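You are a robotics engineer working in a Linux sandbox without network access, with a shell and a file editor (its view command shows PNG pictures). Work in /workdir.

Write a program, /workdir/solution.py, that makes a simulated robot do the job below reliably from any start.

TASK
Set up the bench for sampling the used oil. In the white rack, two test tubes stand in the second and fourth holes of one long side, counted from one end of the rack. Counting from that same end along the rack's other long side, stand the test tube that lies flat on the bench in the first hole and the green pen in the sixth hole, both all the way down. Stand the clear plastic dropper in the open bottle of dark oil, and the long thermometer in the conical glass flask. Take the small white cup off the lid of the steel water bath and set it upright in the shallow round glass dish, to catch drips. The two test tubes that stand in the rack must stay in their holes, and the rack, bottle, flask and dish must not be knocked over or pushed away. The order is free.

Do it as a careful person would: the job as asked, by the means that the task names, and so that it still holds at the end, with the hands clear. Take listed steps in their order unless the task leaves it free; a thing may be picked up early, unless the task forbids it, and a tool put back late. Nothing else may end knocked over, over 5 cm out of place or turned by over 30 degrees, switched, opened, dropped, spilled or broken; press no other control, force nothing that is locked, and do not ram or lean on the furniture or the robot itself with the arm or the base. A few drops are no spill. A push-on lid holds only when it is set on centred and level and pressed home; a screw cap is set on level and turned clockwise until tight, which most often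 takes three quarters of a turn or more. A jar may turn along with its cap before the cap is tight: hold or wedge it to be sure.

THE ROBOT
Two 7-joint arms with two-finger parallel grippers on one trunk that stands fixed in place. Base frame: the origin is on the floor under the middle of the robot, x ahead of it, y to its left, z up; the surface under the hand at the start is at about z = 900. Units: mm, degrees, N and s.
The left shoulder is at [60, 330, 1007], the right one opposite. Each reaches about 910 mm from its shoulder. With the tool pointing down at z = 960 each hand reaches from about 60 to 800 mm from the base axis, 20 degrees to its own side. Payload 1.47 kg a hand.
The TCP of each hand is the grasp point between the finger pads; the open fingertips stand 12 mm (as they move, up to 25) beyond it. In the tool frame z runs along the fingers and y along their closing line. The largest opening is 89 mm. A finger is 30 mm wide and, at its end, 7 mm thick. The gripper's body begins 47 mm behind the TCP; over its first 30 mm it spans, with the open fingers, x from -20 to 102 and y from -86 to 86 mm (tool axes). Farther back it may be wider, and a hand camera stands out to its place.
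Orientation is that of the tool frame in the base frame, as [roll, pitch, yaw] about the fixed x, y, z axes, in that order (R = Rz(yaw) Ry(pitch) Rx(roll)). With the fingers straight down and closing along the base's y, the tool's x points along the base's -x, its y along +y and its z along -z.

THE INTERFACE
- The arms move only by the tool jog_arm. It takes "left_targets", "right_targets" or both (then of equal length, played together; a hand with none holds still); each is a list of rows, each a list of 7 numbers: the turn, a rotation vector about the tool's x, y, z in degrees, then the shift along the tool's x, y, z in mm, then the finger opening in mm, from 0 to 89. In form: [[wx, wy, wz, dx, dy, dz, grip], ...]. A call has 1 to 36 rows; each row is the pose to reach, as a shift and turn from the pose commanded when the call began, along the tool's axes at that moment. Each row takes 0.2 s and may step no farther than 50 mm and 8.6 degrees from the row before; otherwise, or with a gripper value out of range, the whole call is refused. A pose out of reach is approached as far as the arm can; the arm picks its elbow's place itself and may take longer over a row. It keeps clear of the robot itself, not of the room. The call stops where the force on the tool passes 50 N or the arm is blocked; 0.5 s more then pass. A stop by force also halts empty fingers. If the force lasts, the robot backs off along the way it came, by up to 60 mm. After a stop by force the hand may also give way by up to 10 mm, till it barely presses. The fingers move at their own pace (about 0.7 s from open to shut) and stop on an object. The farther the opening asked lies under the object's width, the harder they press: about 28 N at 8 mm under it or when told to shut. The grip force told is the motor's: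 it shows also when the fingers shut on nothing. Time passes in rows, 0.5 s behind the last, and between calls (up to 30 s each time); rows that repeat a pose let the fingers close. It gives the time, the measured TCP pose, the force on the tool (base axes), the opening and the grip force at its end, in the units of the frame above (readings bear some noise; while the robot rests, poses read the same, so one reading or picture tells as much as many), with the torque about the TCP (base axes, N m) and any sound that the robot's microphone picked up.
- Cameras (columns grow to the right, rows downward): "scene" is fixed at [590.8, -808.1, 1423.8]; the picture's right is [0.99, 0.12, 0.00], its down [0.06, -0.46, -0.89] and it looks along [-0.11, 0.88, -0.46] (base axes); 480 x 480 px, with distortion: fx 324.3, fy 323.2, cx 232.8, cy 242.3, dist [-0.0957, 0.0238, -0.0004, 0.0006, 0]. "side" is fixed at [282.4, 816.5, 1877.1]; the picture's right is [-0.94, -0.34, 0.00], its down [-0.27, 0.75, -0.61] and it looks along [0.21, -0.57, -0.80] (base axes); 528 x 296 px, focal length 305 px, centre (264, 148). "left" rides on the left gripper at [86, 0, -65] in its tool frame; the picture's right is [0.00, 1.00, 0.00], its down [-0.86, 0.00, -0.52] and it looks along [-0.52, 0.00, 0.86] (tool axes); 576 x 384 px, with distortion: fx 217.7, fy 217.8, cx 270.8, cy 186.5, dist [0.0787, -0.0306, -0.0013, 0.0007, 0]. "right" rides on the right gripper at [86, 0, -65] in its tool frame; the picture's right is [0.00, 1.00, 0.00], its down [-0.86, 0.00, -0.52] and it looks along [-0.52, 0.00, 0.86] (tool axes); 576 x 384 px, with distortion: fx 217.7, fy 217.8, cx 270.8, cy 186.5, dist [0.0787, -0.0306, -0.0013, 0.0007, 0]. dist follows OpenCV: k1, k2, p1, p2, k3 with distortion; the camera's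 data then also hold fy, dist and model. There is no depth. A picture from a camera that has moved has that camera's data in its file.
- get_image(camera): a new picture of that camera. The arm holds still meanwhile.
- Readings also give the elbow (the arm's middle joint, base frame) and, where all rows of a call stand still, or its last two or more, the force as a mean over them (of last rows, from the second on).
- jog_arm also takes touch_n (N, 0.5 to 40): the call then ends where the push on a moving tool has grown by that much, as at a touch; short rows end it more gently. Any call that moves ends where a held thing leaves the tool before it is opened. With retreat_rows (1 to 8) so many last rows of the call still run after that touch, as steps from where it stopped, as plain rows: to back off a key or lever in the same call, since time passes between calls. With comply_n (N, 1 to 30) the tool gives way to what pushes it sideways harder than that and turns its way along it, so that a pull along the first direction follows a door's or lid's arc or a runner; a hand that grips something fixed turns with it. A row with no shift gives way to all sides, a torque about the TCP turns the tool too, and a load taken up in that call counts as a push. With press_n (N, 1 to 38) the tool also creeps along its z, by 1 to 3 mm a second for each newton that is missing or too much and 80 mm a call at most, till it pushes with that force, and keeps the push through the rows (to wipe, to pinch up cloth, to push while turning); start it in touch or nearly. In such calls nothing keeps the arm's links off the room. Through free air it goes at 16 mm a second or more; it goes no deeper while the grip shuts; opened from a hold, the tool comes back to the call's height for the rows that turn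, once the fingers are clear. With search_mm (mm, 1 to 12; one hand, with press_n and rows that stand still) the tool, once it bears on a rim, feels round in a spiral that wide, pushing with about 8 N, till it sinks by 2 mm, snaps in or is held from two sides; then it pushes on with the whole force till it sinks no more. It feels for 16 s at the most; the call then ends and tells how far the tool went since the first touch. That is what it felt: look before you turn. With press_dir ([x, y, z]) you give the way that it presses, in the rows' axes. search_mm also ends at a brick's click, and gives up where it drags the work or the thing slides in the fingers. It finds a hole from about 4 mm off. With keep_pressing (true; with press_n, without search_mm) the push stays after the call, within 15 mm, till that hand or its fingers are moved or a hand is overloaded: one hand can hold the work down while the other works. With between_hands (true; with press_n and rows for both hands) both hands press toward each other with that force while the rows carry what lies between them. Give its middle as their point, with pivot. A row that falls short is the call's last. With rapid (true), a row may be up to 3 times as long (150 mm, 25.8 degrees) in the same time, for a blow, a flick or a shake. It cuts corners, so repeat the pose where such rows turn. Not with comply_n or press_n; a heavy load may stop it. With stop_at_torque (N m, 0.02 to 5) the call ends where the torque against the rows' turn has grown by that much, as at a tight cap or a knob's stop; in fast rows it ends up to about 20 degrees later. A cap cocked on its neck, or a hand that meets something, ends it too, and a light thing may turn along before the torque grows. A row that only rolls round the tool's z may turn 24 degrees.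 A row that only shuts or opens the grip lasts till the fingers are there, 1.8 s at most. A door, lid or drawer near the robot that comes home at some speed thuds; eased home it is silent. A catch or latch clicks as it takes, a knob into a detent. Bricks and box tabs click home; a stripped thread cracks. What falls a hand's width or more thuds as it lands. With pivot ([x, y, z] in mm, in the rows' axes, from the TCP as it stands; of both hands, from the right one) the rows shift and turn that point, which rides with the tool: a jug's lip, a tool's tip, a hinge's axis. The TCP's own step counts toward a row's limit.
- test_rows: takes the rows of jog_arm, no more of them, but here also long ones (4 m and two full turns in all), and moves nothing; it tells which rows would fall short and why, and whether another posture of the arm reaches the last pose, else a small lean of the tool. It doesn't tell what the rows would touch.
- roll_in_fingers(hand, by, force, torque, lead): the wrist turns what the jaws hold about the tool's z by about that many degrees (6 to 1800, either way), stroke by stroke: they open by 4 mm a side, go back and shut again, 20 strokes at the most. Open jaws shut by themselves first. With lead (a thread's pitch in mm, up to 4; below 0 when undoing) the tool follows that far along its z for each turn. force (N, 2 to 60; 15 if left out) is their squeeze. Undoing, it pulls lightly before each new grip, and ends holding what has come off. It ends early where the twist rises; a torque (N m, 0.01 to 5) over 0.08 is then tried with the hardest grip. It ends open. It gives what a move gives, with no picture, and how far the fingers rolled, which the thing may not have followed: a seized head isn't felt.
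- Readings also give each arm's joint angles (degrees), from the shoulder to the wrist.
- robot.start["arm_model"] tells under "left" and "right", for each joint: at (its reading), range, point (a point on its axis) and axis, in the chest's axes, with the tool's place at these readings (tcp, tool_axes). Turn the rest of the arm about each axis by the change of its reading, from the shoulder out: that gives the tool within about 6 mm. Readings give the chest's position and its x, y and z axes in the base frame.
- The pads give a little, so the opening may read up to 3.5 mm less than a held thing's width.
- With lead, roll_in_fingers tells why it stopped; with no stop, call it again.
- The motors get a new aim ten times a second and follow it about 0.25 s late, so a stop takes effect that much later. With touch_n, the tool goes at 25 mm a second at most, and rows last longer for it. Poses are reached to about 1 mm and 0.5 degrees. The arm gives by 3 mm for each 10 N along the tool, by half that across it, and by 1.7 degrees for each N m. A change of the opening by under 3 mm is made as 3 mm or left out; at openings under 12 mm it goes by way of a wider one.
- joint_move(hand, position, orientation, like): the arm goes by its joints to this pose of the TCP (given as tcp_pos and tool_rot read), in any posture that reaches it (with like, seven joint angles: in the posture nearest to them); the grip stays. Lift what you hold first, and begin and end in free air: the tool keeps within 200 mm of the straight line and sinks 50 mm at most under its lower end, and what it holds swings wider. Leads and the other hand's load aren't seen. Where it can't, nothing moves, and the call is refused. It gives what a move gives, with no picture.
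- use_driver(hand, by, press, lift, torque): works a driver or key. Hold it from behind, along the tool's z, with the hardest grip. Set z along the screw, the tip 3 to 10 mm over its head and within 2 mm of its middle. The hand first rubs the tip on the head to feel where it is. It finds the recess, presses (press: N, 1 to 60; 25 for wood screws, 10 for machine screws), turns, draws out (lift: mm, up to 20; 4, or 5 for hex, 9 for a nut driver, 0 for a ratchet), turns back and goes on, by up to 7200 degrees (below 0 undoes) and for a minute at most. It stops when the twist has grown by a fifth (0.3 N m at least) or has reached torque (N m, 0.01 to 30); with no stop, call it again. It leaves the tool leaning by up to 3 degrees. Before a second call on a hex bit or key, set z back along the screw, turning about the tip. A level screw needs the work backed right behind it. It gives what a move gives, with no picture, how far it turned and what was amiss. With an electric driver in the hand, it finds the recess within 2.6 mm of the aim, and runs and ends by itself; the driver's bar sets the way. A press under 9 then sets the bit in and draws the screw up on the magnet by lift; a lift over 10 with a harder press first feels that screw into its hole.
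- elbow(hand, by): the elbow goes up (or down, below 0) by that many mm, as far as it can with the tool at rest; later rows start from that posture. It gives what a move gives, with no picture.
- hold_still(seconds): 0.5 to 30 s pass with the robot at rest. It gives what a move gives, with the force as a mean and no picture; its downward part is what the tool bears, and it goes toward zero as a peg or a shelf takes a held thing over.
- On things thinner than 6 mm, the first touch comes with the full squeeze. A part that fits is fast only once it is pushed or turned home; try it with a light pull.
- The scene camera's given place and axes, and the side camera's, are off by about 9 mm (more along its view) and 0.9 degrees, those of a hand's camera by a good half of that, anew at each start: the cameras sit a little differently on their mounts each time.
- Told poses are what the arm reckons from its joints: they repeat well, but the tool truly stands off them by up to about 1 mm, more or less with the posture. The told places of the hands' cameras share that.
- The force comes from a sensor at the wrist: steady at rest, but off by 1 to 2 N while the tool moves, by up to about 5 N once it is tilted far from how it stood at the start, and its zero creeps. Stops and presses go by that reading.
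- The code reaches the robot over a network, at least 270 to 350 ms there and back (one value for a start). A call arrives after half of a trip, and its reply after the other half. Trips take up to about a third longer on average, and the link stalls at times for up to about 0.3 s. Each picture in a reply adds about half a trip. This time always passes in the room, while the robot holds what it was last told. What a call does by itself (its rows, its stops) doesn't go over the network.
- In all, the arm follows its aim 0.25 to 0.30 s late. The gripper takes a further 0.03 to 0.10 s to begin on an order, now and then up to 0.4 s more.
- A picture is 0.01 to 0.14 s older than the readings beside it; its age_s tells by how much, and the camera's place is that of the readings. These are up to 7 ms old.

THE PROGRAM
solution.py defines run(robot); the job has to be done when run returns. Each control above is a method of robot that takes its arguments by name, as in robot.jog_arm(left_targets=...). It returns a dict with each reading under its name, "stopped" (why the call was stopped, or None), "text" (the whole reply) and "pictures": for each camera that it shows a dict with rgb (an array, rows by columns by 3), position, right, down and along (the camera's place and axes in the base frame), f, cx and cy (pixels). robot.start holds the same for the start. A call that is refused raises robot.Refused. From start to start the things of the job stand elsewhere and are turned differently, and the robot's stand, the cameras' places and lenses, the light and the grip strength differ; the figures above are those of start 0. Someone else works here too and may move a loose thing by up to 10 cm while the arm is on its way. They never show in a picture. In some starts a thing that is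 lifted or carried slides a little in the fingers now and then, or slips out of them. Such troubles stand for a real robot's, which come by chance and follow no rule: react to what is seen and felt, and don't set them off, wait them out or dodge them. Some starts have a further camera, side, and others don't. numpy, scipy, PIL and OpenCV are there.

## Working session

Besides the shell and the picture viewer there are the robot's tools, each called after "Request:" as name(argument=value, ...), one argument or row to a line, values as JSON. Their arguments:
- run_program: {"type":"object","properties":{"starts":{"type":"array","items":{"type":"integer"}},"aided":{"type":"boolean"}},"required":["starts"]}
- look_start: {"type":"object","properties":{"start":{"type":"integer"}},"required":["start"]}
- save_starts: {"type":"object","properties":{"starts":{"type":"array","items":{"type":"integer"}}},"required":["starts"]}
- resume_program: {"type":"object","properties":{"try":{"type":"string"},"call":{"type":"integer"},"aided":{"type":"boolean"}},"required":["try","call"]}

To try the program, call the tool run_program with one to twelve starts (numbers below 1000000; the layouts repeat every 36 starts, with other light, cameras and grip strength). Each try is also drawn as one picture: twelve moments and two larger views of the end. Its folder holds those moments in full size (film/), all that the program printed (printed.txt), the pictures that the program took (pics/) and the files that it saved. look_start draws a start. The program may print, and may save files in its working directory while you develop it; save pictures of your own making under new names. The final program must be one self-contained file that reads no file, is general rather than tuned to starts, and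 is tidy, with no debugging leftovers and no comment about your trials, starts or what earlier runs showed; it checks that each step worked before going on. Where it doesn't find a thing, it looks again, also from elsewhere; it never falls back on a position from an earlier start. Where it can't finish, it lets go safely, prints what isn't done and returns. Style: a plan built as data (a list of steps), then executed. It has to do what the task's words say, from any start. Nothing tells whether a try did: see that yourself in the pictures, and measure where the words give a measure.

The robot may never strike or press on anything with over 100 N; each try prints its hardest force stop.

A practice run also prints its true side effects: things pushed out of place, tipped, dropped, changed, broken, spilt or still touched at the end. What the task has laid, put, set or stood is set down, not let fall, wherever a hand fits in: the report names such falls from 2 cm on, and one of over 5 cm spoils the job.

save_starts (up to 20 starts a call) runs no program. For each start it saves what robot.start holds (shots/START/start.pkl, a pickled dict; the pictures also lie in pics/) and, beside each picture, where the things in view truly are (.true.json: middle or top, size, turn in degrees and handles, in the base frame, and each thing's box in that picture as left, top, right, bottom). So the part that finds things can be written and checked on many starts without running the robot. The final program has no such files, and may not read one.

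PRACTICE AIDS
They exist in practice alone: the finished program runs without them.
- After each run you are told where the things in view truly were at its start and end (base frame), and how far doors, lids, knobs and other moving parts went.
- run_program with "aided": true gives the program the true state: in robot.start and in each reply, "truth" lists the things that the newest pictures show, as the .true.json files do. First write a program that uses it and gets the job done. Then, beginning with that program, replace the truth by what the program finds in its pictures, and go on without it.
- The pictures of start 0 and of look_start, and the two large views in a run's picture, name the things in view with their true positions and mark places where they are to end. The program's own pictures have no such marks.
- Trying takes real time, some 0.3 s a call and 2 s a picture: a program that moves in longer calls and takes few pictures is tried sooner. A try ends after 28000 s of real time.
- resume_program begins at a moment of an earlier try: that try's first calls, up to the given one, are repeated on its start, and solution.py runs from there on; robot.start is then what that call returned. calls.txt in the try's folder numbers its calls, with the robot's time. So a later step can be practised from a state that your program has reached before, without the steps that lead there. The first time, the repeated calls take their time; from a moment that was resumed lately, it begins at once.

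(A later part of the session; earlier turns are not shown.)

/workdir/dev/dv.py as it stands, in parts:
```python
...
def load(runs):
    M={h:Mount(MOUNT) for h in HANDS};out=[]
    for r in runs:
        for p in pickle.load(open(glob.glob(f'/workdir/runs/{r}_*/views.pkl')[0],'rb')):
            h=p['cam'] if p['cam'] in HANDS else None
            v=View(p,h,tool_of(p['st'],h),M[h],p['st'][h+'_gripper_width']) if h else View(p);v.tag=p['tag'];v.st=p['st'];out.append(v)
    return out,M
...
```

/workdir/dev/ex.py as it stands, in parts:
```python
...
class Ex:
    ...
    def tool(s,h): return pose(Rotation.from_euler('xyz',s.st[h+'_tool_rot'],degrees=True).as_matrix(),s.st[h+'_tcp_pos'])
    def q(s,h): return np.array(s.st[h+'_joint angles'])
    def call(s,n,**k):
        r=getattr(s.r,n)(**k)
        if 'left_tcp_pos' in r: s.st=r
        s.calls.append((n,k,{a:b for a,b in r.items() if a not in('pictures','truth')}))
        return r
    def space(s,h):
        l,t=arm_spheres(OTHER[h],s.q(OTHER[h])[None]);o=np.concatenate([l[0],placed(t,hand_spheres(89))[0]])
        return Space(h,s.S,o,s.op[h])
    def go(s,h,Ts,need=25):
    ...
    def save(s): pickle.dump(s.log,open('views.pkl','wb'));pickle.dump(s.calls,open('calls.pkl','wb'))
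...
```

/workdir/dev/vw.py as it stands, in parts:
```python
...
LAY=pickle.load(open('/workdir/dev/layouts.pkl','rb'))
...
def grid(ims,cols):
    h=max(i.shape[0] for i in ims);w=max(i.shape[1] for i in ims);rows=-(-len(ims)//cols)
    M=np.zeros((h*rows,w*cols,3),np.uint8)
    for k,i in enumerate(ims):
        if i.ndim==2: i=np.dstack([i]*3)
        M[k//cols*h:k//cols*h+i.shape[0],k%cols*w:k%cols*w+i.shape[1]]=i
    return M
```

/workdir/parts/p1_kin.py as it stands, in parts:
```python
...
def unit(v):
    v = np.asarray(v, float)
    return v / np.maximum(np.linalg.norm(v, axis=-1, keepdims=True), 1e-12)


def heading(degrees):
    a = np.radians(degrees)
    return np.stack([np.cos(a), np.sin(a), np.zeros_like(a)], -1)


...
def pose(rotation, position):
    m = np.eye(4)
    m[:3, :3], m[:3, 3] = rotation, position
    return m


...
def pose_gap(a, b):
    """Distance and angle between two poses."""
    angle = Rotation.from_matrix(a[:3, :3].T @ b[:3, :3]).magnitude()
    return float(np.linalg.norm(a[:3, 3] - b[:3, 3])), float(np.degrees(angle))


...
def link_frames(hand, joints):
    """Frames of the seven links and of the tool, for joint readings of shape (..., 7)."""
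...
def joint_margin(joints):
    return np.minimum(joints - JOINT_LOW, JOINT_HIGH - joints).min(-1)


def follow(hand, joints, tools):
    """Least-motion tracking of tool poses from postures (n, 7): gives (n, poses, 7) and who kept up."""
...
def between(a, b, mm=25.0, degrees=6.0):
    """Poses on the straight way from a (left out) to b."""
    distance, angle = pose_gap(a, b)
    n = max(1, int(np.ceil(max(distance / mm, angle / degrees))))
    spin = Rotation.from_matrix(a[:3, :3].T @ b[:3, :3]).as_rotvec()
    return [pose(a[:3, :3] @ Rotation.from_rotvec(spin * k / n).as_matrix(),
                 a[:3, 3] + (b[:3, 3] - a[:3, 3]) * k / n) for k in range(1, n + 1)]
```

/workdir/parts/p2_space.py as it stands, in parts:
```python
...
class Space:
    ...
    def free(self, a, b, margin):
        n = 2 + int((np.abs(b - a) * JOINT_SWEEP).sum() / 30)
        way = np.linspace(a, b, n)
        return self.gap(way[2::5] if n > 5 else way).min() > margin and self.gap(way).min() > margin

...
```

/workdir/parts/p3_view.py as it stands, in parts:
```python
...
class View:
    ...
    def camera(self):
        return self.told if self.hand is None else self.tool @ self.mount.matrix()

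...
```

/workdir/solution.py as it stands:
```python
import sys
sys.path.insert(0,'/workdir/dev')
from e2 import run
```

```bash
cd /workdir; cat dev/lib.py dev/vw.py dev/ex.py dev/dv.py dev/sh.py dev/e2.py
```

```text
import glob,os,sys,pickle,json,time
for _f in sorted(glob.glob('/workdir/parts/p*.py')):
    exec(compile(open(_f).read(),_f,'exec'))
np.set_printoptions(precision=2,suppress=True,linewidth=200)
from lib import *
LAY=pickle.load(open('/workdir/dev/layouts.pkl','rb'))
def room_of(s):
    """start-0 coordinates -> base coordinates of start s"""
    cup=[t for t in LAY[s%36] if t['name'].startswith('small')][0]
    R=turn(UP,cup['yaw']+90); return pose(R,np.array([*cup['centre'][:2],0])-R@[570,685,0])
class V:
    def __init__(s,c,room=None):
        s.rgb=c['rgb'];s.C=pose(np.stack([c['right'],c['down'],c['along']],1),c['position'])
        if room is not None: s.C=np.linalg.inv(room)@s.C
        s.K=np.array([[c['f'],0,c['cx']],[0,c.get('fy',c['f']),c['cy']],[0,0,1]]);s.d=np.array(c.get('dist',np.zeros(5)),float)
    def proj(s,P):
        p=apply(np.linalg.inv(s.C),np.reshape(P,(-1,3)))
        uv=cv2.projectPoints(p,np.zeros(3),np.zeros(3),s.K,s.d)[0][:,0]
        uv[(p[:,2]<5)|(np.hypot(p[:,0],p[:,1])>1.7*p[:,2])]=np.nan
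        return uv
    def ray(s,uv):
        n=cv2.undistortPoints(np.array(uv,float).reshape(-1,1,2),s.K,s.d)[:,0]
        return unit(np.c_[n,np.ones(len(n))]@s.C[:3,:3].T)
    def on(s,uv,z=900,ax=2):
        r=s.ray(uv);o=s.C[:3,3];return o+r*((z-o[ax])/r[:,ax])[:,None]
def start_view(s,cam):
    d=pickle.load(open(f'/workdir/shots/{s}/start.pkl','rb'));return V(d['pictures'][cam],room_of(s))
def tri(*obs):
    A=np.zeros((3,3));b=np.zeros(3)
    for v,uv in obs:
        r=v.ray(uv)[0];M=np.eye(3)-np.outer(r,r);A+=M;b+=M@v.C[:3,3]
    p=np.linalg.solve(A,b);return p,[round(float(np.linalg.norm(v.proj(p)[0]-uv)),1) for v,uv in obs]
def poly(img,v,P,k,col,n=12):
    P=np.array(P,float)
    Q=np.concatenate([np.linspace(a,b,n) for a,b in zip(P[:-1],P[1:])]) if n else P
    uv=(v.proj(Q)+.5)*k-.5
    for a,b in zip(uv[:-1],uv[1:]):
        if np.isfinite(a).all() and np.isfinite(b).all() and np.abs(a).max()<1e4 and np.abs(b).max()<1e4: cv2.line(img,tuple(int(x*16) for x in a),tuple(int(x*16) for x in b),col,1,cv2.LINE_AA,4)
def box(img,v,lo,hi,k,col,T=np.eye(4)):
    c=np.array([lo,hi],float)
    for ax in range(3):
        for i in(0,1):
            for j in(0,1):
                a=np.zeros(3);o=[x for x in range(3) if x!=ax];a[o[0]]=c[i,o[0]];a[o[1]]=c[j,o[1]];b=a.copy();a[ax]=c[0,ax];b[ax]=c[1,ax]
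                poly(img,v,apply(T,[a,b]),k,col)
def big(v,k): return cv2.resize(np.ascontiguousarray(v.rgb[...,::-1]),None,fx=k,fy=k,interpolation=cv2.INTER_CUBIC)
def grid(ims,cols):
    h=max(i.shape[0] for i in ims);w=max(i.shape[1] for i in ims);rows=-(-len(ims)//cols)
    M=np.zeros((h*rows,w*cols,3),np.uint8)
    for k,i in enumerate(ims):
        if i.ndim==2: i=np.dstack([i]*3)
        M[k//cols*h:k//cols*h+i.shape[0],k%cols*w:k%cols*w+i.shape[1]]=i
    return M
from vw import *
MOUNT=pose(np.array([[0,-.856,-.517],[1,0,0],[0,-.517,.856]]),[86,0,-64]);MOUNT[:3,:3]=Rotation.from_matrix(MOUNT[:3,:3]).as_matrix()
def solids(s):
    R=room_of(s)
    S=[Box(R,lo,hi) for lo,hi in [([450,285,900],[920,735,1190]),([670,290,1187],[880,530,1375]),([575,-690,900],[900,-385,1080]),([310,-760,800],[1300,1500,900]),([900,-800,1430],[1300,1500,1520]),([1100,-800,1050],[1200,1500,1450]),([330,780,900],[900,1000,1010]),([480,400,1180],[620,620,1240]),([330,1000,900],[1200,1600,1600]),([535,725,900],[1000,1000,1600])]]
    S+=[Capsule(*apply(R,[a,b]),30) for a,b in[([740,330,1310],[860,190,1050]),([860,190,1050],[960,100,1050]),([960,100,1050],[1060,20,1250])]]
    for t in LAY[s%36]:
        c=t.get('centre')
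        if c and 920<c[2]<1000 and not t['name'].startswith('air'): S.append(Column(c,45,t['foot_top_z'][1]))
    return S
class Ex:
    def __init__(s,robot,start):
        s.r=robot;s.st=robot.start;s.log=[];s.S=solids(start);s.rng=np.random.default_rng(0);s.op={'left':89,'right':89};s.calls=[]
    def tool(s,h): return pose(Rotation.from_euler('xyz',s.st[h+'_tool_rot'],degrees=True).as_matrix(),s.st[h+'_tcp_pos'])
    def q(s,h): return np.array(s.st[h+'_joint angles'])
    def call(s,n,**k):
        r=getattr(s.r,n)(**k)
        if 'left_tcp_pos' in r: s.st=r
        s.calls.append((n,k,{a:b for a,b in r.items() if a not in('pictures','truth')}))
        return r
    def space(s,h):
        l,t=arm_spheres(OTHER[h],s.q(OTHER[h])[None]);o=np.concatenate([l[0],placed(t,hand_spheres(89))[0]])
        return Space(h,s.S,o,s.op[h])
    def go(s,h,Ts,need=25):
        sp=s.space(h);best=None
        for T in np.reshape(Ts,(-1,4,4)):
            if sp.tool_gap(T)[0]<need: continue
            P=postures(h,T)
            P=P[joint_margin(P)>5] if len(P) else P
            if not len(P): continue
            g=sp.link_gap(P);c=(np.abs(P-s.q(h))*JOINT_SWEEP).sum(1)-10*np.minimum(g,60)-20*np.minimum(joint_margin(P),25)+1e5*(g<need)
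            if best is None or c.min()<best[0]: best=c.min(),P[c.argmin()]
        if best is None or best[0]>5e4: print('no posture',h);return False
        return s.goq(h,best[1])
    def goq(s,h,q):
        way=s.space(h).route(s.q(h),np.array(q,float),s.rng)
        if way is None: print('no route');return False
        for q in way:
            T=link_frames(h,q)[7]
            try: s.call('joint_move',hand=h,position=T[:3,3].tolist(),orientation=Rotation.from_matrix(T[:3,:3]).as_euler('xyz',degrees=True).tolist(),like=q.tolist())
            except s.r.Refused as e: print('refused',str(e)[:150],s.q(h),q);return False
            if np.abs(s.q(h)-q).max()>2 or s.st['stopped']: print('off',s.q(h)-q,s.st['stopped'])
        return True
    def line(s,h,T,op=None,mm=25,**k):
        if op is not None: s.op[h]=op
        A=s.tool(h);rows=[]
        for P in between(A,T,mm):
            D=np.linalg.inv(A)@P;rows.append([*Rotation.from_matrix(D[:3,:3]).as_rotvec(degrees=True),*D[:3,3],s.op[h]])
        return s.call('jog_arm',**{h+'_targets':np.array(rows).tolist()},**k)
    def grip(s,h,op):
        s.op[h]=op;return s.call('jog_arm',**{h+'_targets':[[0,0,0,0,0,0,op]]*2})
    def pic(s,cam,tag=''):
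        r=s.r.get_image(camera=cam);p=dict(r['pictures'][cam]);p.update(cam=cam,tag=tag,truth=r.get('truth'),st={k:v for k,v in s.st.items() if k not in('pictures','truth','arm_model')});s.log.append(p)
    def save(s): pickle.dump(s.log,open('views.pkl','wb'));pickle.dump(s.calls,open('calls.pkl','wb'))
def cam_at(target,dist,az,lean,roll=0):
    """tool pose whose camera looks at target from dist; the view leans by lean from straight down toward azimuth az"""
    a=heading(az)*np.sin(np.radians(lean))-UP*np.cos(np.radians(lean));d=heading(az)*np.cos(np.radians(lean))+UP*np.sin(np.radians(lean))
    C=pose(np.stack([np.cross(d,a),d,a],1)@turn(UP,roll),np.array(target)-a*dist);return C@np.linalg.inv(MOUNT)
def which(robot):
    for s in LAY:
        d=pickle.load(open(f'/workdir/shots/{s}/start.pkl','rb'))
        if np.abs(d['pictures']['scene']['position']-robot.start['pictures']['scene']['position']).max()<1 : return s
    return int(os.getcwd().split('start')[-1])%36
def thing(s,n,i=0): return [t for t in LAY[s%36] if t['name'].startswith(n)][i]
from ex import *
def tool_of(st,h): return pose(Rotation.from_euler('xyz',st[h+'_tool_rot'],degrees=True).as_matrix(),st[h+'_tcp_pos'])
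def load(runs):
    M={h:Mount(MOUNT) for h in HANDS};out=[]
    for r in runs:
        for p in pickle.load(open(glob.glob(f'/workdir/runs/{r}_*/views.pkl')[0],'rb')):
            h=p['cam'] if p['cam'] in HANDS else None
            v=View(p,h,tool_of(p['st'],h),M[h],p['st'][h+'_gripper_width']) if h else View(p);v.tag=p['tag'];v.st=p['st'];out.append(v)
    return out,M
def startviews(s,M=None):
    d=pickle.load(open(f'/workdir/shots/{s}/start.pkl','rb'));M=M or {h:Mount(MOUNT) for h in HANDS}
    return [View(p,c,tool_of(d,c),M[c]) if c in HANDS else View(p) for c,p in d['pictures'].items()]
def pj(v,P):
    uv=v.project(np.array(P,float).reshape(-1,3));uv[uv[:,0]<-900]=np.nan;return uv
View.proj=pj;View.C=property(lambda v:v.camera)
def ortho(v,P):
    pix=v.project(P.points).astype(np.float32);return cv2.remap(np.ascontiguousarray(v.rgb[...,::-1]),pix,None,cv2.INTER_CUBIC)
def u8(a,lo,hi): return np.clip((a-lo)/(hi-lo)*255,0,255).astype(np.uint8)
from vw import *
def show(run,idx,cols=3,k=1,out='a.png'):
    L=pickle.load(open(glob.glob(f'/workdir/runs/{run}_*/views.pkl')[0],'rb'));ims=[]
    for i in idx:
        im=big(V(L[i]),k);cv2.putText(im,f"{i} {L[i]['tag']}",(3,14),0,.5,(0,0,255));ims.append(im)
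    cv2.imwrite(out,grid(ims,cols))
if __name__=='__main__': show(sys.argv[1],eval(sys.argv[2]),int(sys.argv[3]),float(sys.argv[4]),sys.argv[5] if len(sys.argv)>5 else 'a.png')
from ex import *
import warnings;warnings.simplefilter('ignore')
def run(robot):
  s=0;e=Ex(robot,s)
  down=np.diag([-1.,1,-1])
  try:
    c=[653,7,975]
    for h in('right','left'):
        e.go(OTHER[h],pose(down@turn(UP,90),[200,450 if h=='right' else -450,1350]))
        for dist,lean,azs in((250,0,(0,20)),(230,0,(90,70,-90)),(240,-40,(180,)),(260,-30,(135,120)),(260,-30,(-135,-120)),(230,25,(0,20,-20))):
            if e.go(h,[cam_at(c,dist,az,lean) for az in azs]): e.pic(h,f'rack {dist} {lean}')
    for dist,lean,azs in((280,-50,(180,)),(280,-50,(-135,)),(300,-60,(140,)),(330,-80,(180,)),(260,-20,(180,-150,150))):
        if e.go('left',[cam_at([570,685,1198],dist,az,lean) for az in azs]): e.pic('left',f'cup {dist} {lean}')
    if e.go('left',[cam_at([60,-330,1350],560,90+d,-90,r) for r in(90,-90) for d in(-20,-25)]):
        for q in([-20,0,0,45,0,45,0],[-110,0,0,45,0,45,0],[-20,0,0,90,0,0,0]):
            e.goq('right',q);e.pic('left',f'arm {q}')
    e.grip('right',30)
    T=pose(np.array([[0,0,1],[0,-1,0],[1,0,0.]]),[650,-130,1200])
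    e.go('right',T)
    if e.go('left',[cam_at(T[:3,3]-[110,0,0],260,90,-90,r) for r in(0,180,90,-90)]):
        e.pic('left','hand side');e.line('right',pose(T[:3,:3]@turn(UP,90),T[:3,3]));e.pic('left','hand top')
  finally: e.save()
```

View /workdir/start0/pics/000_scene.png

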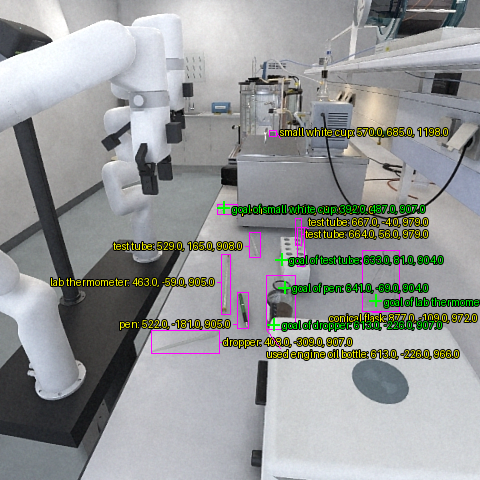

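```bash
cd /workdir/dev; ls ../start0/pics ../shots/0 ../shots/0/pics ../runs/005_start0 ../pics | head -80; python -c "
from vw import *
import pprint
for t in LAY[0]: print(t)
print([s for s in range(36) if s!=11 and 'side' not in pickle.load(open(f'/workdir/shots/{s}/start.pkl','rb'))['pictures']])
"; cat t9.py
```

```text
../pics:

../runs/005_start0:
calls.pkl
calls.txt
film
film.png
pics
printed.txt
solution.py
views.pkl

../shots/0:
pics
start.pkl

../shots/0/pics:
000_left.json
000_left.png
000_left.true.json
000_right.json
000_right.png
000_right.true.json
000_scene.json
000_scene.png
000_scene.true.json
000_side.json
000_side.png
000_side.true.json

../start0/pics:
000_left.json
000_left.png
000_right.json
000_right.png
000_scene.json
000_scene.png
000_side.json
000_side.png
{'name': 'pen', 'centre': [522.0, -181.0, 905.0], 'size': [142.0, 12.0, 10.0], 'yaw': -77.0, 'tilt': 0, 'foot_top_z': [900.0, 910.0], 'box': [122, 189, 177, 202]}
{'name': 'rk', 'top': [641.0, -69.0, 904.0], 'size': [4.0, 4.0], 'yaw': -87.0}
{'name': 'dropper', 'centre': [408.0, -309.0, 907.0], 'size': [155.0, 13.0, 14.0], 'yaw': -153.0, 'tilt': 0, 'foot_top_z': [900.0, 914.0], 'box': [41, 120, 102, 180]}
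{'name': 'used engine oil bottle', 'centre': [613.0, -226.0, 966.0], 'size': [62.0, 62.0, 133.0], 'yaw': -131.0, 'tilt': 0, 'foot_top_z': [900.0, 1033.0], 'box': [106, 214, 154, 268]}
{'name': 'lab thermometer', 'centre': [463.0, -59.0, 905.0], 'size': [300.0, 11.0, 11.0], 'yaw': -84.0, 'tilt': 0, 'foot_top_z': [900.0, 911.0], 'box': [135, 166, 258, 182]}
{'name': 'conical flask', 'centre': [877.0, -109.0, 972.0], 'size': [84.0, 84.0, 145.0], 'yaw': 174.0, 'tilt': 0, 'foot_top_z': [900.0, 1045.0], 'box': [180, 275, 214, 335]}
{'name': 'test tube', 'centre': [529.0, 165.0, 908.0], 'size': [150.0, 17.0, 17.0], 'yaw': 103.0, 'tilt': 0, 'foot_top_z': [900.0, 917.0], 'box': [260, 189, 319, 205]}
{'name': 'rk', 'top': [633.0, 81.0, 904.0], 'size': [4.0, 4.0], 'yaw': -87.0}
{'name': 'small white cup', 'centre': [570.0, 685.0, 1198.0], 'size': [30.0, 29.0, 21.0], 'yaw': -90.0, 'tilt': 0, 'foot_top_z': [1187.0, 1208.0], 'box': [606, 301, 620, 329]}
{'name': 'petri dish', 'centre': [392.0, 487.0, 907.0], 'size': [88.0, 88.0, 14.0], 'yaw': -115.0, 'tilt': 0, 'foot_top_z': [900.0, 914.0], 'box': [416, 123, 467, 165]}
{'name': 'test tube', 'centre': [664.0, 56.0, 979.0], 'size': [150.0, 17.0, 17.0], 'yaw': 147.0, 'tilt': 92, 'foot_top_z': [903.0, 1054.0], 'box': [239, 236, 249, 285]}
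{'name': 'test tube', 'centre': [667.0, -4.0, 979.0], 'size': [150.0, 17.0, 17.0], 'yaw': 147.0, 'tilt': 92, 'foot_top_z': [903.0, 1054.0], 'box': [213, 238, 225, 286]}
[]
from dv import *
L,M=load(['004','005']);sv=startviews(0,M)
for v in sv:
    if v.hand: t=time.time();fit_mount_to_fingers(v);print(v.hand,M[v.hand].change,time.time()-t)
vs=[v for v in L+sv if v.hand and v.sees([[653,7,975]])[0] and np.linalg.norm(v.eye-[653,7,975])<450]
t=time.time();F,sc=search_rack(vs[:4],Patch([650,-50,HOLE_LEVEL],(600,900),2.),range(0,180,3));print(F[:3,3],bearing(F[:3,0]),sc,time.time()-t)
for v in vs:
    f,s=search_rack([v],Patch(F[:3,3],240,1.5),bearing(F[:3,0])+np.arange(-3,4));px,g=sight_holes(v,f)
    print(v.hand,v.tag if hasattr(v,'tag') else '',f[:3,3],round(s,2),g.sum())
    if g.sum()>5: M[v.hand].sightings.append((0,F,v,px,g))
fr,e=refit_mounts(list(M.values()));print(fr[0][:3,3],bearing(fr[0][:3,0]),e,[m.change for m in M.values()])
A=[]
for h,m in M.items():
  print(h,'finger',m.fingers.misses(finger_outline()[0],m.matrix()).round(1))
  for _,_,v,px,g in m.sightings:
    d=apply(np.linalg.inv(fr[0]),onto_level(v.rays(px),v.camera,HOLE_LEVEL))-HOLES;print(d[g].mean(0),d[g].std(0));d[~g]=np.nan;A.append(d)
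print(np.nanmean(A,0)[:,:2].T)
pickle.dump({h:m.change for h,m in M.items()},open('m0.pkl','wb'))
ims=[]
for v in sv:
  if v.hand:
    im=big(v,2.5);im[cv2.resize(v.layer('clear'),None,fx=2.5,fy=2.5)<.5,0]+=40
    for p in v.project(finger_outline()[0],v.mount.matrix()): cv2.circle(im,tuple(((p+.5)*2.5-.5).round().astype(int)),1,(0,0,255),-1)
    ims.append(im[540:])
cv2.imwrite('a.png',grid(ims,1))
```

```bash
cd /workdir/dev; cat > e3.py <<'EOF'
from ex import *
import warnings;warnings.simplefilter('ignore')
def down(az):  # tool x toward az
    x=heading(az);z=-UP;return np.stack([x,np.cross(z,x),z],1)
def level(az):
    z=heading(az);x=UP;return np.stack([x,np.cross(z,x),z],1)
def run(robot):
  s=0;e=Ex(robot,s);h='right'
  def jog(T,tag):
      A=e.tool(h);way=between(A,T,40,8);q0=e.q(h)
      tr,ok=follow(h,[q0],way);t=e.st['time']
      rows=[[*Rotation.from_matrix((np.linalg.inv(A)@P)[:3,:3]).as_rotvec(degrees=True),*(np.linalg.inv(A)@P)[:3,3],e.op[h]] for P in way]
      r=e.call('jog_arm',right_targets=np.array(rows).tolist())
      print(tag,len(rows),round(r['time']-t,1),'q',e.q(h).round(),'pred',tr[0,-1].round(),ok[0],'elb',np.round(r['right_elbow']),np.round(link_frames(h,tr[0,-1])[3,:3,3]),'miss',np.round(pose_gap(e.tool(h),T),1),r['stopped'])
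  def jm(T,tag,like=None):
      t=e.st['time'];t0=time.time()
      try:
          k={} if like is None else dict(like=list(like))
          r=e.call('joint_move',hand=h,position=T[:3,3].tolist(),orientation=Rotation.from_matrix(T[:3,:3]).as_euler('xyz',degrees=True).tolist(),**k)
          print(tag,'ok',round(r['time']-t,1),round(time.time()-t0,1),e.q(h).round(),np.round(pose_gap(e.tool(h),T),1),r['stopped'])
      except robot.Refused as x: print(tag,'refused',round(time.time()-t0,1),str(x)[:250])
  try:
    e.go('left',pose(down(90),[200,450,1350]))
    jog(pose(down(150),[500,-130,1150]),'a');jog(pose(down(103),[510,-130,1150]),'b');jog(pose(down(103),[510,-130,1000]),'c')
    jog(pose(down(103),[510,-130,1250]),'d')
    T=pose(level(30),[620,-80,1230]);A=e.tool(h)
    D=np.linalg.inv(A)@T
    print(robot.test_rows(right_targets=[[*Rotation.from_matrix(D[:3,:3]).as_rotvec(degrees=True).tolist(),*D[:3,3].tolist(),89]])['text'][:700])
    for k,P in enumerate(between(A,T,1000,40)): jog(P,f'e{k}')
    jog(pose(level(30),[620,-80,1130]),'f');jog(pose(level(70),[620,-80,1200]),'g');jog(pose(level(0),[620,-80,1200]),'h')
    jog(pose(level(0),[850,-110,1340]),'i');jog(pose(level(0),[850,-110,1200]),'j');jog(pose(level(0),[600,-200,1300]),'k')
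    jog(pose(down(0),[450,-200,1250]),'l')
    jm(pose(down(0),[450,-200,880]),'bench')
    jm(pose(down(0),[450,-200,1250]),'back')
    jm(pose(down(0),[700,-520,1050]),'centrifuge')
    jm(pose(down(0),[450,-200,1250]),'back')
    jm(pose(down(0),[613,-350,1000]),'beside')
    jm(pose(down(0),[560,-100,1000]),'across')
  finally: e.save()
EOF
cd ..; sed -i 's/from e2/from e3/' solution.py; cat solution.py
```

```text
import sys
sys.path.insert(0,'/workdir/dev')
from e3 import run
```

Request:
run_program(
  starts=[0],
)

```text
start 0: the program ran to its end; ended at 51 s after 22 calls; force stops 2, the hardest at 50 N; side effects: used oil tipped; used oil was pushed out of place; picture: runs/006_start0/film.png
truly, at the start (base frame, mm): pen middle [522.0, -181.0, 905.0], turned -77.0 degrees; rk top [641.0, -69.0, 904.0], turned -87.0 degrees; dropper middle [408.0, -309.0, 907.0], turned -153.0 degrees; used engine oil bottle middle [613.0, -226.0, 966.0], turned -131.0 degrees; lab thermometer middle [463.0, -59.0, 905.0], turned -84.0 degrees; conical flask middle [877.0, -109.0, 972.0], turned 174.0 degrees; test tube middle [529.0, 165.0, 908.0], turned 103.0 degrees; rk top [633.0, 81.0, 904.0], turned -87.0 degrees; small white cup middle [570.0, 685.0, 1198.0], turned -90.0 degrees; petri dish middle [392.0, 487.0, 907.0], turned -115.0 degrees; test tube middle [664.0, 56.0, 979.0], turned 147.0 degrees; test tube middle [667.0, -4.0, 979.0], turned 147.0 degrees
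truly, at the end (base frame, mm): pen middle [522.0, -181.0, 905.0], turned -77.0 degrees; rk top [641.0, -67.0, 904.0], turned -87.0 degrees; dropper middle [408.0, -309.0, 907.0], turned -153.0 degrees; used engine oil bottle middle [621.0, -145.0, 959.0], turned -172.0 degrees; lab thermometer middle [455.0, -65.0, 905.0], turned -85.0 degrees; conical flask middle [877.0, -109.0, 972.0], turned 174.0 degrees; test tube middle [529.0, 165.0, 908.0], turned 103.0 degrees; rk top [634.0, 83.0, 904.0], turned -87.0 degrees; small white cup middle [570.0, 685.0, 1198.0], turned -90.0 degrees; petri dish middle [392.0, 487.0, 907.0], turned -115.0 degrees; test tube middle [665.0, 58.0, 979.0], turned 122.0 degrees; test tube middle [667.0, -2.0, 979.0], turned 142.0 degrees; test tube rack middle [653.0, 9.0, 937.0], turned -87.0 degrees; lid middle [800.0, -283.0, 908.0], turned -90.0 degrees; steel bath lid middle [565.0, 510.0, 1207.0], turned -90.0 degrees; warming bath cord middle [892.0, 167.0, 1148.0]
truly, parts that move: centrifuge speed knob turns from 0 (shut) to 270 (open) degrees: 0 at the start, 0 to 0 on the way, 0 at the end; warming bath socket flap turns from 0 (shut) to 115 (open) degrees: 28.3 at the start, 28.3 to 28.3 on the way, 28.3 at the end; centrifuge lid turns from 0 (shut) to 100 (open) degrees: -0 at the start, -0 to -0 on the way, -0 at the end
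.  17. 120. -87.] pred [ 45.  25. -43.  38.  20. 122. -88.] True elb [ 194. -245. 1259.] [ 199. -243. 1255.] miss [0.7 0.3] None
every row is in reach
e0 5 2.7 q [ 57.  -6. -38.  88.  16.  72. -67.] pred [ 59.  -6. -40.  87.  16.  72. -66.] True elb [  93. -338. 1303.] [  93. -339. 1303.] miss [0.5 0.4] None
e1 5 1.9 q [ 63. -19. -37. 117.  27.  22. -60.] pred [ 60. -18. -34. 117.  30.  22. -62.] True elb [  63. -394. 1298.] [  60. -389. 1299.] miss [0.7 0.2] None
e2 5 2.1 q [125. -42. -73. 125.  32. -43. -67.] pred [127. -44. -72. 124.  33. -44. -71.] True elb [ 207. -450. 1236.] [ 216. -456. 1228.] miss [0.9 0.3] None
f 3 2.3 q [133. -54. -86. 133.  14. -54. -64.] pred [133. -54. -85. 133.  15. -55. -65.] True elb [ 259. -466. 1182.] [ 260. -466. 1181.] miss [1.4 0.3] None
g 5 2.2 q [119. -71. -75. 117.   3.  11. -68.] pred [119. -71. -75. 117.   2.  11. -68.] True elb [ 235. -544. 1116.] [ 236. -544. 1115.] miss [0.9 0. ] None
h 9 2.7 q [ 166.  -30. -107.  110.   50.  -73.  -63.] pred [ 167.  -28. -109.  110.   51.  -72.  -62.] True elb [ 226. -319. 1254.] [ 221. -315. 1257.] miss [0.2 0.1] None
i 7 2.0 q [ 175.  -54.  -92.   69.   39.  -67. -102.] pred [ 226.  -52. -208.   23.   79.  -16. -120.] False elb [ 301. -298. 1179.] [ 258. -159. 1149.] miss [132.9   0.2] None
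j 4 1.2 q [ 175.  -54.  -92.   69.   39.  -67. -101.] pred [ 201.  -66. -117.   20.   49.  -40. -111.] False elb [ 302. -298. 1177.] [ 303. -187. 1103.] miss [129.9   0.3] None
k 5 2.1 q [136. -50. -62. 111.  48. -80. -97.] pred [135. -49. -62. 111.  49. -79. -96.] True elb [ 241. -443. 1214.] [ 239. -443. 1216.] miss [0.7 0.1] None
l 12 3.4 q [ 175.  -24. -120.   42.  135.  -94. -148.] pred [ 176.  -53.  -74.   40.   92. -134. -122.] False elb [ 206. -296. 1264.] [ 287. -295. 1196.] miss [57.6 33.8] None
bench ok 2.3 3.5 [ 158.  -34. -119.   97.  144.  -66. -132.] [56.1  5.6] stopped (right hand): the force on the tool passed its limit at 50 N (the readings are from after the stop); the commanded pose is now the measured one
back ok 5.2 8.7 [ 25.  -2.  -6.  71.  -0. 111.  19.] [0.6 0.2] None
centrifuge refused 1.3 it found no way there; nothing moved
back ok 1.5 1.1 [ 25.  -2.  -6.  71.  -0. 111.  19.] [0.5 0.2] None
beside ok 2.0 2.4 [ 2. 14. -2. 89.  0. 78.  0.] [37.   1.3] stopped (right hand): the force on the tool passed its limit at 50 N (the readings are from after the stop); the commanded pose is now the measured one
across ok 2.4 9.0 [23. 15.  1. 93. -0. 73. 25.] [1.3 0.4] None
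```

```bash
cd /workdir; head -6 runs/006_start0/printed.txt; ls -la runs/006_start0 | head -20
```

```text
off [-4.48  0.97  0.52  0.22  1.59 -0.78 -2.7 ] None
a 5 2.7 q [  66.    5.  -44.   82.    3.   94. -128.] pred [  68.    5.  -47.   82.    4.   94. -128.] True elb [ 119. -289. 1296.] [ 119. -287. 1296.] miss [1.1 0.1] None
b 6 3.0 q [ 64.   8. -45.  80.   5.  95. -83.] pred [ 66.   8. -47.  80.   6.  95. -83.] True elb [ 127. -277. 1292.] [ 126. -276. 1292.] miss [1.6 0.3] None
c 4 1.7 q [ 64.   4. -42. 108.   3.  69. -82.] pred [ 67.   4. -44. 108.   3.  69. -82.] True elb [ 118. -290. 1296.] [ 117. -289. 1296.] miss [1.1 0.2] None
d 7 2.3 q [ 44.  24. -39.  40.  17. 120. -87.] pred [ 45.  25. -43.  38.  20. 122. -88.] True elb [ 194. -245. 1259.] [ 199. -243. 1255.] miss [0.7 0.3] None
every row is in reach
total 1104
drwxr-xr-x 4 agent agent    4096 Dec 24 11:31 .
drwxr-xr-x 6 agent agent    4096 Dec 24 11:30 ..
-rw-r--r-- 1 agent agent   43769 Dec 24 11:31 calls.pkl
-rw-r--r-- 1 agent agent     387 Jan  1  1970 calls.txt
drwxr-xr-x 2 agent agent    4096 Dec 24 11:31 film
-rw-r--r-- 1 agent agent 1049956 Jan  1  1970 film.png
drwxr-xr-x 2 agent agent    4096 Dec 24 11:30 pics
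-rw-r--r-- 1 agent agent    3070 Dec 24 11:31 printed.txt
-rw-r--r-- 1 agent agent      64 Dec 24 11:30 solution.py
-rw-r--r-- 1 agent agent       5 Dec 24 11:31 views.pkl
```

```bash
cd /workdir/dev; cat > e4.py <<'EOF'
from ex import *
from e3 import down,level
def run(robot):
  s=0;e=Ex(robot,s);h='right';rng=np.random.default_rng(1);L=[]
  try:
    e.go('left',pose(down(90),[200,450,1350]))
    sp=e.space(h)
    for k in range(70):
        q0=e.q(h)
        while True:
            q=q0+rng.normal(size=7)*rng.choice([15,30,50])
            if joint_margin(q)>6 and sp.free(q0,q,min(45,sp.gap(q0)[0]-2)) and sp.gap(q)[0]>45:
                p=link_frames(h,q)[7,:3,3]
                if p[0]>150 and 1000<p[2]<1500 and abs(q[0]-30)<110: break
        T=link_frames(h,q)[7];t=e.st['time']
        try:
            e.call('joint_move',hand=h,position=T[:3,3].tolist(),orientation=Rotation.from_matrix(T[:3,:3]).as_euler('xyz',degrees=True).tolist(),like=q.tolist())
            L.append((q0,q,e.q(h),e.st['time']-t,e.st['stopped']))
        except robot.Refused as x: L.append((q0,q,None,0,str(x)))
  finally: pickle.dump(L,open('jm.pkl','wb'))
EOF
cd ..; sed -i 's/from e3/from e4/' solution.py
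```

```text
(no output)
```

Request:
run_program(
  starts=[0],
)

```text
start 0: the program ran to its end; ended at 143 s after 71 calls; force stops 0; side effects: none; picture: runs/007_start0/film.png
truly, at the start (base frame, mm): pen middle [522.0, -181.0, 905.0], turned -77.0 degrees; rk top [641.0, -69.0, 904.0], turned -87.0 degrees; dropper middle [408.0, -309.0, 907.0], turned -153.0 degrees; used engine oil bottle middle [613.0, -226.0, 966.0], turned -131.0 degrees; lab thermometer middle [463.0, -59.0, 905.0], turned -84.0 degrees; conical flask middle [877.0, -109.0, 972.0], turned 174.0 degrees; test tube middle [529.0, 165.0, 908.0], turned 103.0 degrees; rk top [633.0, 81.0, 904.0], turned -87.0 degrees; small white cup middle [570.0, 685.0, 1198.0], turned -90.0 degrees; petri dish middle [392.0, 487.0, 907.0], turned -115.0 degrees; test tube middle [664.0, 56.0, 979.0], turned 147.0 degrees; test tube middle [667.0, -4.0, 979.0], turned 147.0 degrees
truly, at the end (base frame, mm): pen middle [522.0, -181.0, 905.0], turned -77.0 degrees; rk top [641.0, -69.0, 904.0], turned -87.0 degrees; dropper middle [408.0, -309.0, 907.0], turned -153.0 degrees; used engine oil bottle middle [613.0, -226.0, 966.0], turned -131.0 degrees; lab thermometer middle [463.0, -59.0, 905.0], turned -84.0 degrees; conical flask middle [877.0, -109.0, 972.0], turned 174.0 degrees; test tube middle [529.0, 165.0, 908.0], turned 103.0 degrees; rk top [633.0, 81.0, 904.0], turned -87.0 degrees; small white cup middle [570.0, 685.0, 1198.0], turned -90.0 degrees; petri dish middle [392.0, 487.0, 907.0], turned -115.0 degrees; test tube middle [664.0, 56.0, 979.0], turned 147.0 degrees; test tube middle [667.0, -4.0, 979.0], turned 147.0 degrees; test tube rack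 middle [653.0, 7.0, 937.0], turned -87.0 degrees; steel bath lid middle [565.0, 510.0, 1207.0], turned -90.0 degrees; warming bath return hose middle [673.0, 380.0, 1283.0]
truly, parts that move: centrifuge speed knob turns from 0 (shut) to 270 (open) degrees: 0 at the start, 0 to 0 on the way, 0 at the end; centrifuge power button slides from 0 (shut) to 2 (open) mm: -0 at the start, -0 to -0 on the way, -0 at the end; centrifuge lid turns from 0 (shut) to 100 (open) degrees: -0 at the start, -0 to -0 on the way, -0 at the end
off [-4.88  0.97  0.92  0.42  1.39 -0.88 -3.  ] None
```

```bash
cd /workdir/dev; cat > t10.py <<'EOF'
from ex import *
L=pickle.load(open('../runs/007_start0/jm.pkl','rb'));h='right'
for q0,q,r,t,st in L:
    way=np.linspace(q0,q,30);P=link_frames(h,way)[:,7,:3,3];u=unit(P[-1]-P[0]);d=P-P[0];dev=np.linalg.norm(d-(d@u)[:,None]*u,axis=1).max();sink=min(P[0,2],P[-1,2])-P[:,2].min()
    off=np.abs(r-q).max() if r is not None else -1
    if off>6 or off<0 or st: print(q.round().astype(int),'off',None if r is None else (r-q).round().astype(int),'step',int(np.abs(q-q0).max()),'t',round(t,1),'dev',int(dev),int(sink),'elbz',int(link_frames(h,q)[3,2,3]),st and st[:40])
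print([(int(np.abs(q-q0).max()),round(t,1),int(np.abs(r-q).max()),int(link_frames(h,q)[3,2,3])) for q0,q,r,t,st in L if r is not None and np.abs(r-q).max()<=6])
EOF
python t10.py
```

```text
[  93   -6  -25   89  -23  113 -159] off [-8  0  7  0  1  0 -1] step 22 t 1.6 dev 3 0 elbz 1303 None
[ 103   -4  -27   65  -30  113 -168] off [-17   1  15   0   1   0  -1] step 23 t 1.5 dev 7 0 elbz 1302 None
[ 38  18 -42  48 -25  81 -91] off [-4 -1  7 -1 -3  1  1] step 17 t 1.6 dev 0 0 elbz 1273 None
[-26  46 -64  35 -48 116 -75] off [-2 -1  6 -1 -5  2  0] step 29 t 1.9 dev 30 0 elbz 1194 None
[  15   71 -131   54   -3  118  -52] off None step 41 t 0 dev 20 0 elbz 1133 it found no way there; nothing moved
[  23   -7   17   50   14   95 -128] off [-8  0  6 -1  2  1 -1] step 36 t 2.7 dev 16 0 elbz 1303 None
[ -4   3  -2  58 -18  96 -92] off [ 5  0 -6 -1  1  0  0] step 18 t 2.2 dev 3 0 elbz 1296 None
[-19   7 -11  72 -58  84 -38] off [ 6  1 -7  0  1 -1  0] step 17 t 1.5 dev 13 0 elbz 1291 None
[  2  -3  50  78 -40  88 -57] off [ 8  0 -7  0 -1  0  0] step 16 t 1.5 dev 16 0 elbz 1301 None
[(19, 1.6, 2, 1302), (17, 1.6, 1, 1286), (42, 2.7, 1, 1266), (51, 2.2, 1, 1261), (12, 1.4, 0, 1278), (21, 1.5, 1, 1288), (64, 2.5, 1, 1270), (11, 2.2, 2, 1258), (21, 1.6, 2, 1211), (15, 1.5, 0, 1227), (17, 1.5, 0, 1171), (17, 1.5, 0, 1227), (15, 2.3, 3, 1193), (13, 1.4, 3, 1212), (13, 1.4, 3, 1210), (38, 1.9, 1, 1167), (35, 1.7, 3, 1267), (16, 1.5, 3, 1235), (22, 1.5, 3, 1186), (19, 1.6, 0, 1136), (28, 1.6, 4, 1169), (26, 1.8, 1, 1169), (17, 1.5, 2, 1127), (32, 2.0, 2, 1257), (91, 3.6, 2, 1287), (72, 2.5, 3, 1246), (75, 3.4, 3, 1256), (23, 1.6, 0, 1249), (14, 1.6, 5, 1286), (24, 1.5, 0, 1266), (21, 2.4, 1, 1276), (10, 2.2, 0, 1263), (24, 2.5, 2, 1175), (33, 1.7, 4, 1245), (45, 2.2, 4, 1299), (25, 2.5,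 0, 1297), (34, 1.8, 2, 1303), (35, 2.7, 5, 1294), (28, 1.7, 0, 1304), (15, 1.4, 1, 1303), (50, 2.2, 0, 1282), (40, 1.9, 0, 1281), (48, 2.3, 1, 1284), (23, 1.7, 1, 1292), (60, 3.1, 0, 1301), (24, 2.6, 3, 1291), (15, 2.3, 1, 1286), (38, 1.9, 0, 1303), (38, 2.8, 4, 1300), (18, 2.3, 2, 1304), (57, 3.2, 3, 1276), (21, 1.7, 1, 1249), (13, 1.6, 0, 1262), (63, 3.2, 0, 1289), (38, 2.7, 1, 1286), (39, 2.0, 0, 1218), (21, 1.8, 1, 1263), (32, 1.8, 0, 1232), (12, 1.5, 1, 1248), (20, 1.5, 0, 1221), (13, 1.4, 3, 1262)]
```

```bash
cd /workdir/dev; cat > t11.py <<'EOF'
from dv import *
L,M=load(['004','005']);m=pickle.load(open('m0.pkl','rb'))
for h in M: M[h].change=m[h]
for i,v in enumerate(L): print(i,v.hand,v.tag,v.eye.round(),v.camera[:3,2].round(1))
EOF
python t11.py
```

```text
0 right op89 [ 270. -188. 1285.] [ 0.5  0.  -0.9]
1 right op60 [ 270. -188. 1285.] [ 0.5  0.  -0.9]
2 right op30 [ 270. -188. 1285.] [ 0.5  0.  -0.9]
3 right op12 [ 270. -188. 1285.] [ 0.5  0.  -0.9]
4 right op0 [ 270. -188. 1285.] [ 0.5  0.  -0.9]
5 right dropper 260 0 [ 407. -312. 1145.] [ 0.  0. -1.]
6 right dropper 190 20 [ 407. -253. 1066.] [ 0.  -0.3 -0.9]
7 right dropper 220 -45 [ 284. -237. 1045.] [ 0.6 -0.4 -0.7]
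8 right pen 260 0 [ 519. -181. 1145.] [-0. -0. -1.]
9 right pen 190 20 [ 579. -181. 1066.] [-0.3 -0.  -0.9]
10 right tube 260 0 [ 529.  163. 1145.] [ 0. -0. -1.]
11 right tube 190 20 [ 528.  221. 1066.] [ 0.  -0.3 -0.9]
12 right rack 260 0 [ 653.    3. 1215.] [ 0.  0. -1.]
13 right rack 220 -45 [ 530.   78. 1115.] [ 0.6 -0.4 -0.7]
14 right bottle 260 0 [ 610. -226. 1273.] [-0. -0. -1.]
15 right bottle 190 20 [ 669. -225. 1194.] [-0.3 -0.  -0.9]
16 right bottle 220 -45 [ 489. -153. 1172.] [ 0.6 -0.4 -0.7]
17 right flask 220 -45 [ 733. -108. 1185.] [ 0.7 -0.  -0.7]
18 left hand -90 80 [ 500.  238. 1267.] [ 0.  -1.  -0.2]
19 left hand -90 45 [ 500.  136. 1463.] [-0.  -0.7 -0.7]
20 left hand -45 80 [ 239.  130. 1268.] [ 0.7 -0.7 -0.2]
21 left hand closed [ 239.  130. 1268.] [ 0.7 -0.7 -0.2]
22 None  [ 591. -808. 1424.] [-0.1  0.9 -0.5]
23 None  [ 282.  816. 1877.] [ 0.2 -0.6 -0.8]
24 left cup 250 -45 [ 419.  773. 1369.] [ 0.6 -0.4 -0.7]
25 left dish 300 0 [ 389.  487. 1199.] [-0. -0. -1.]
26 left dish 250 -45 [ 241.  574. 1076.] [ 0.6 -0.4 -0.7]
27 right rack 240 -40 [ 509.    8. 1142.] [ 0.6 -0.  -0.8]
28 right rack 260 -30 [ 566.  -80. 1183.] [ 0.4  0.4 -0.9]
29 left rack 240 -40 [ 501.    7. 1152.] [ 0.6 -0.  -0.8]
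30 left rack 260 -30 [ 562.  -83. 1193.] [ 0.4  0.3 -0.9]
31 left cup 280 -50 [ 360.  685. 1372.] [ 0.8 -0.  -0.6]
32 left cup 280 -50 [ 420.  535. 1373.] [ 0.5  0.5 -0.6]
33 left cup 330 -80 [ 251.  685. 1251.] [ 1.  -0.  -0.2]
34 left cup 260 -20 [ 481.  686. 1436.] [ 0.3 -0.  -0.9]
35 left arm [-20, 0, 0, 45, 0, 45, 0] [ 293.  173. 1350.] [-0.4 -0.9  0. ]
36 left arm [-110, 0, 0, 45, 0, 45, 0] [ 293.  173. 1350.] [-0.4 -0.9  0. ]
37 left arm [-20, 0, 0, 90, 0, 0, 0] [ 293.  174. 1350.] [-0.4 -0.9  0. ]
38 left hand side [ 538.  124. 1200.] [-0. -1.  0.]
39 left hand top [ 538.  124. 1200.] [-0. -1.  0.]
```

```bash
cd /workdir/dev; cat > t12.py <<'EOF'
from dv import *
L,M=load(['004','005']);m=pickle.load(open('m0.pkl','rb'))
for h in M: M[h].change=m[h]
ims=[]
for i in (24,31,32,33):
    v=L[i];im=big(v,1.6)
    for lo,hi in [([455,297,900],[920,720,1187]),([535,725,900],[1000,1000,1600]),([555,420,1187],[575,620,1232]),([670,290,1187],[880,530,1365])]: box(im,v,lo,hi,1.6,(0,0,255))
    ims.append(im)
cv2.imwrite('a.png',grid(ims,2))
EOF
python t12.py
```

```text
(no output)
```

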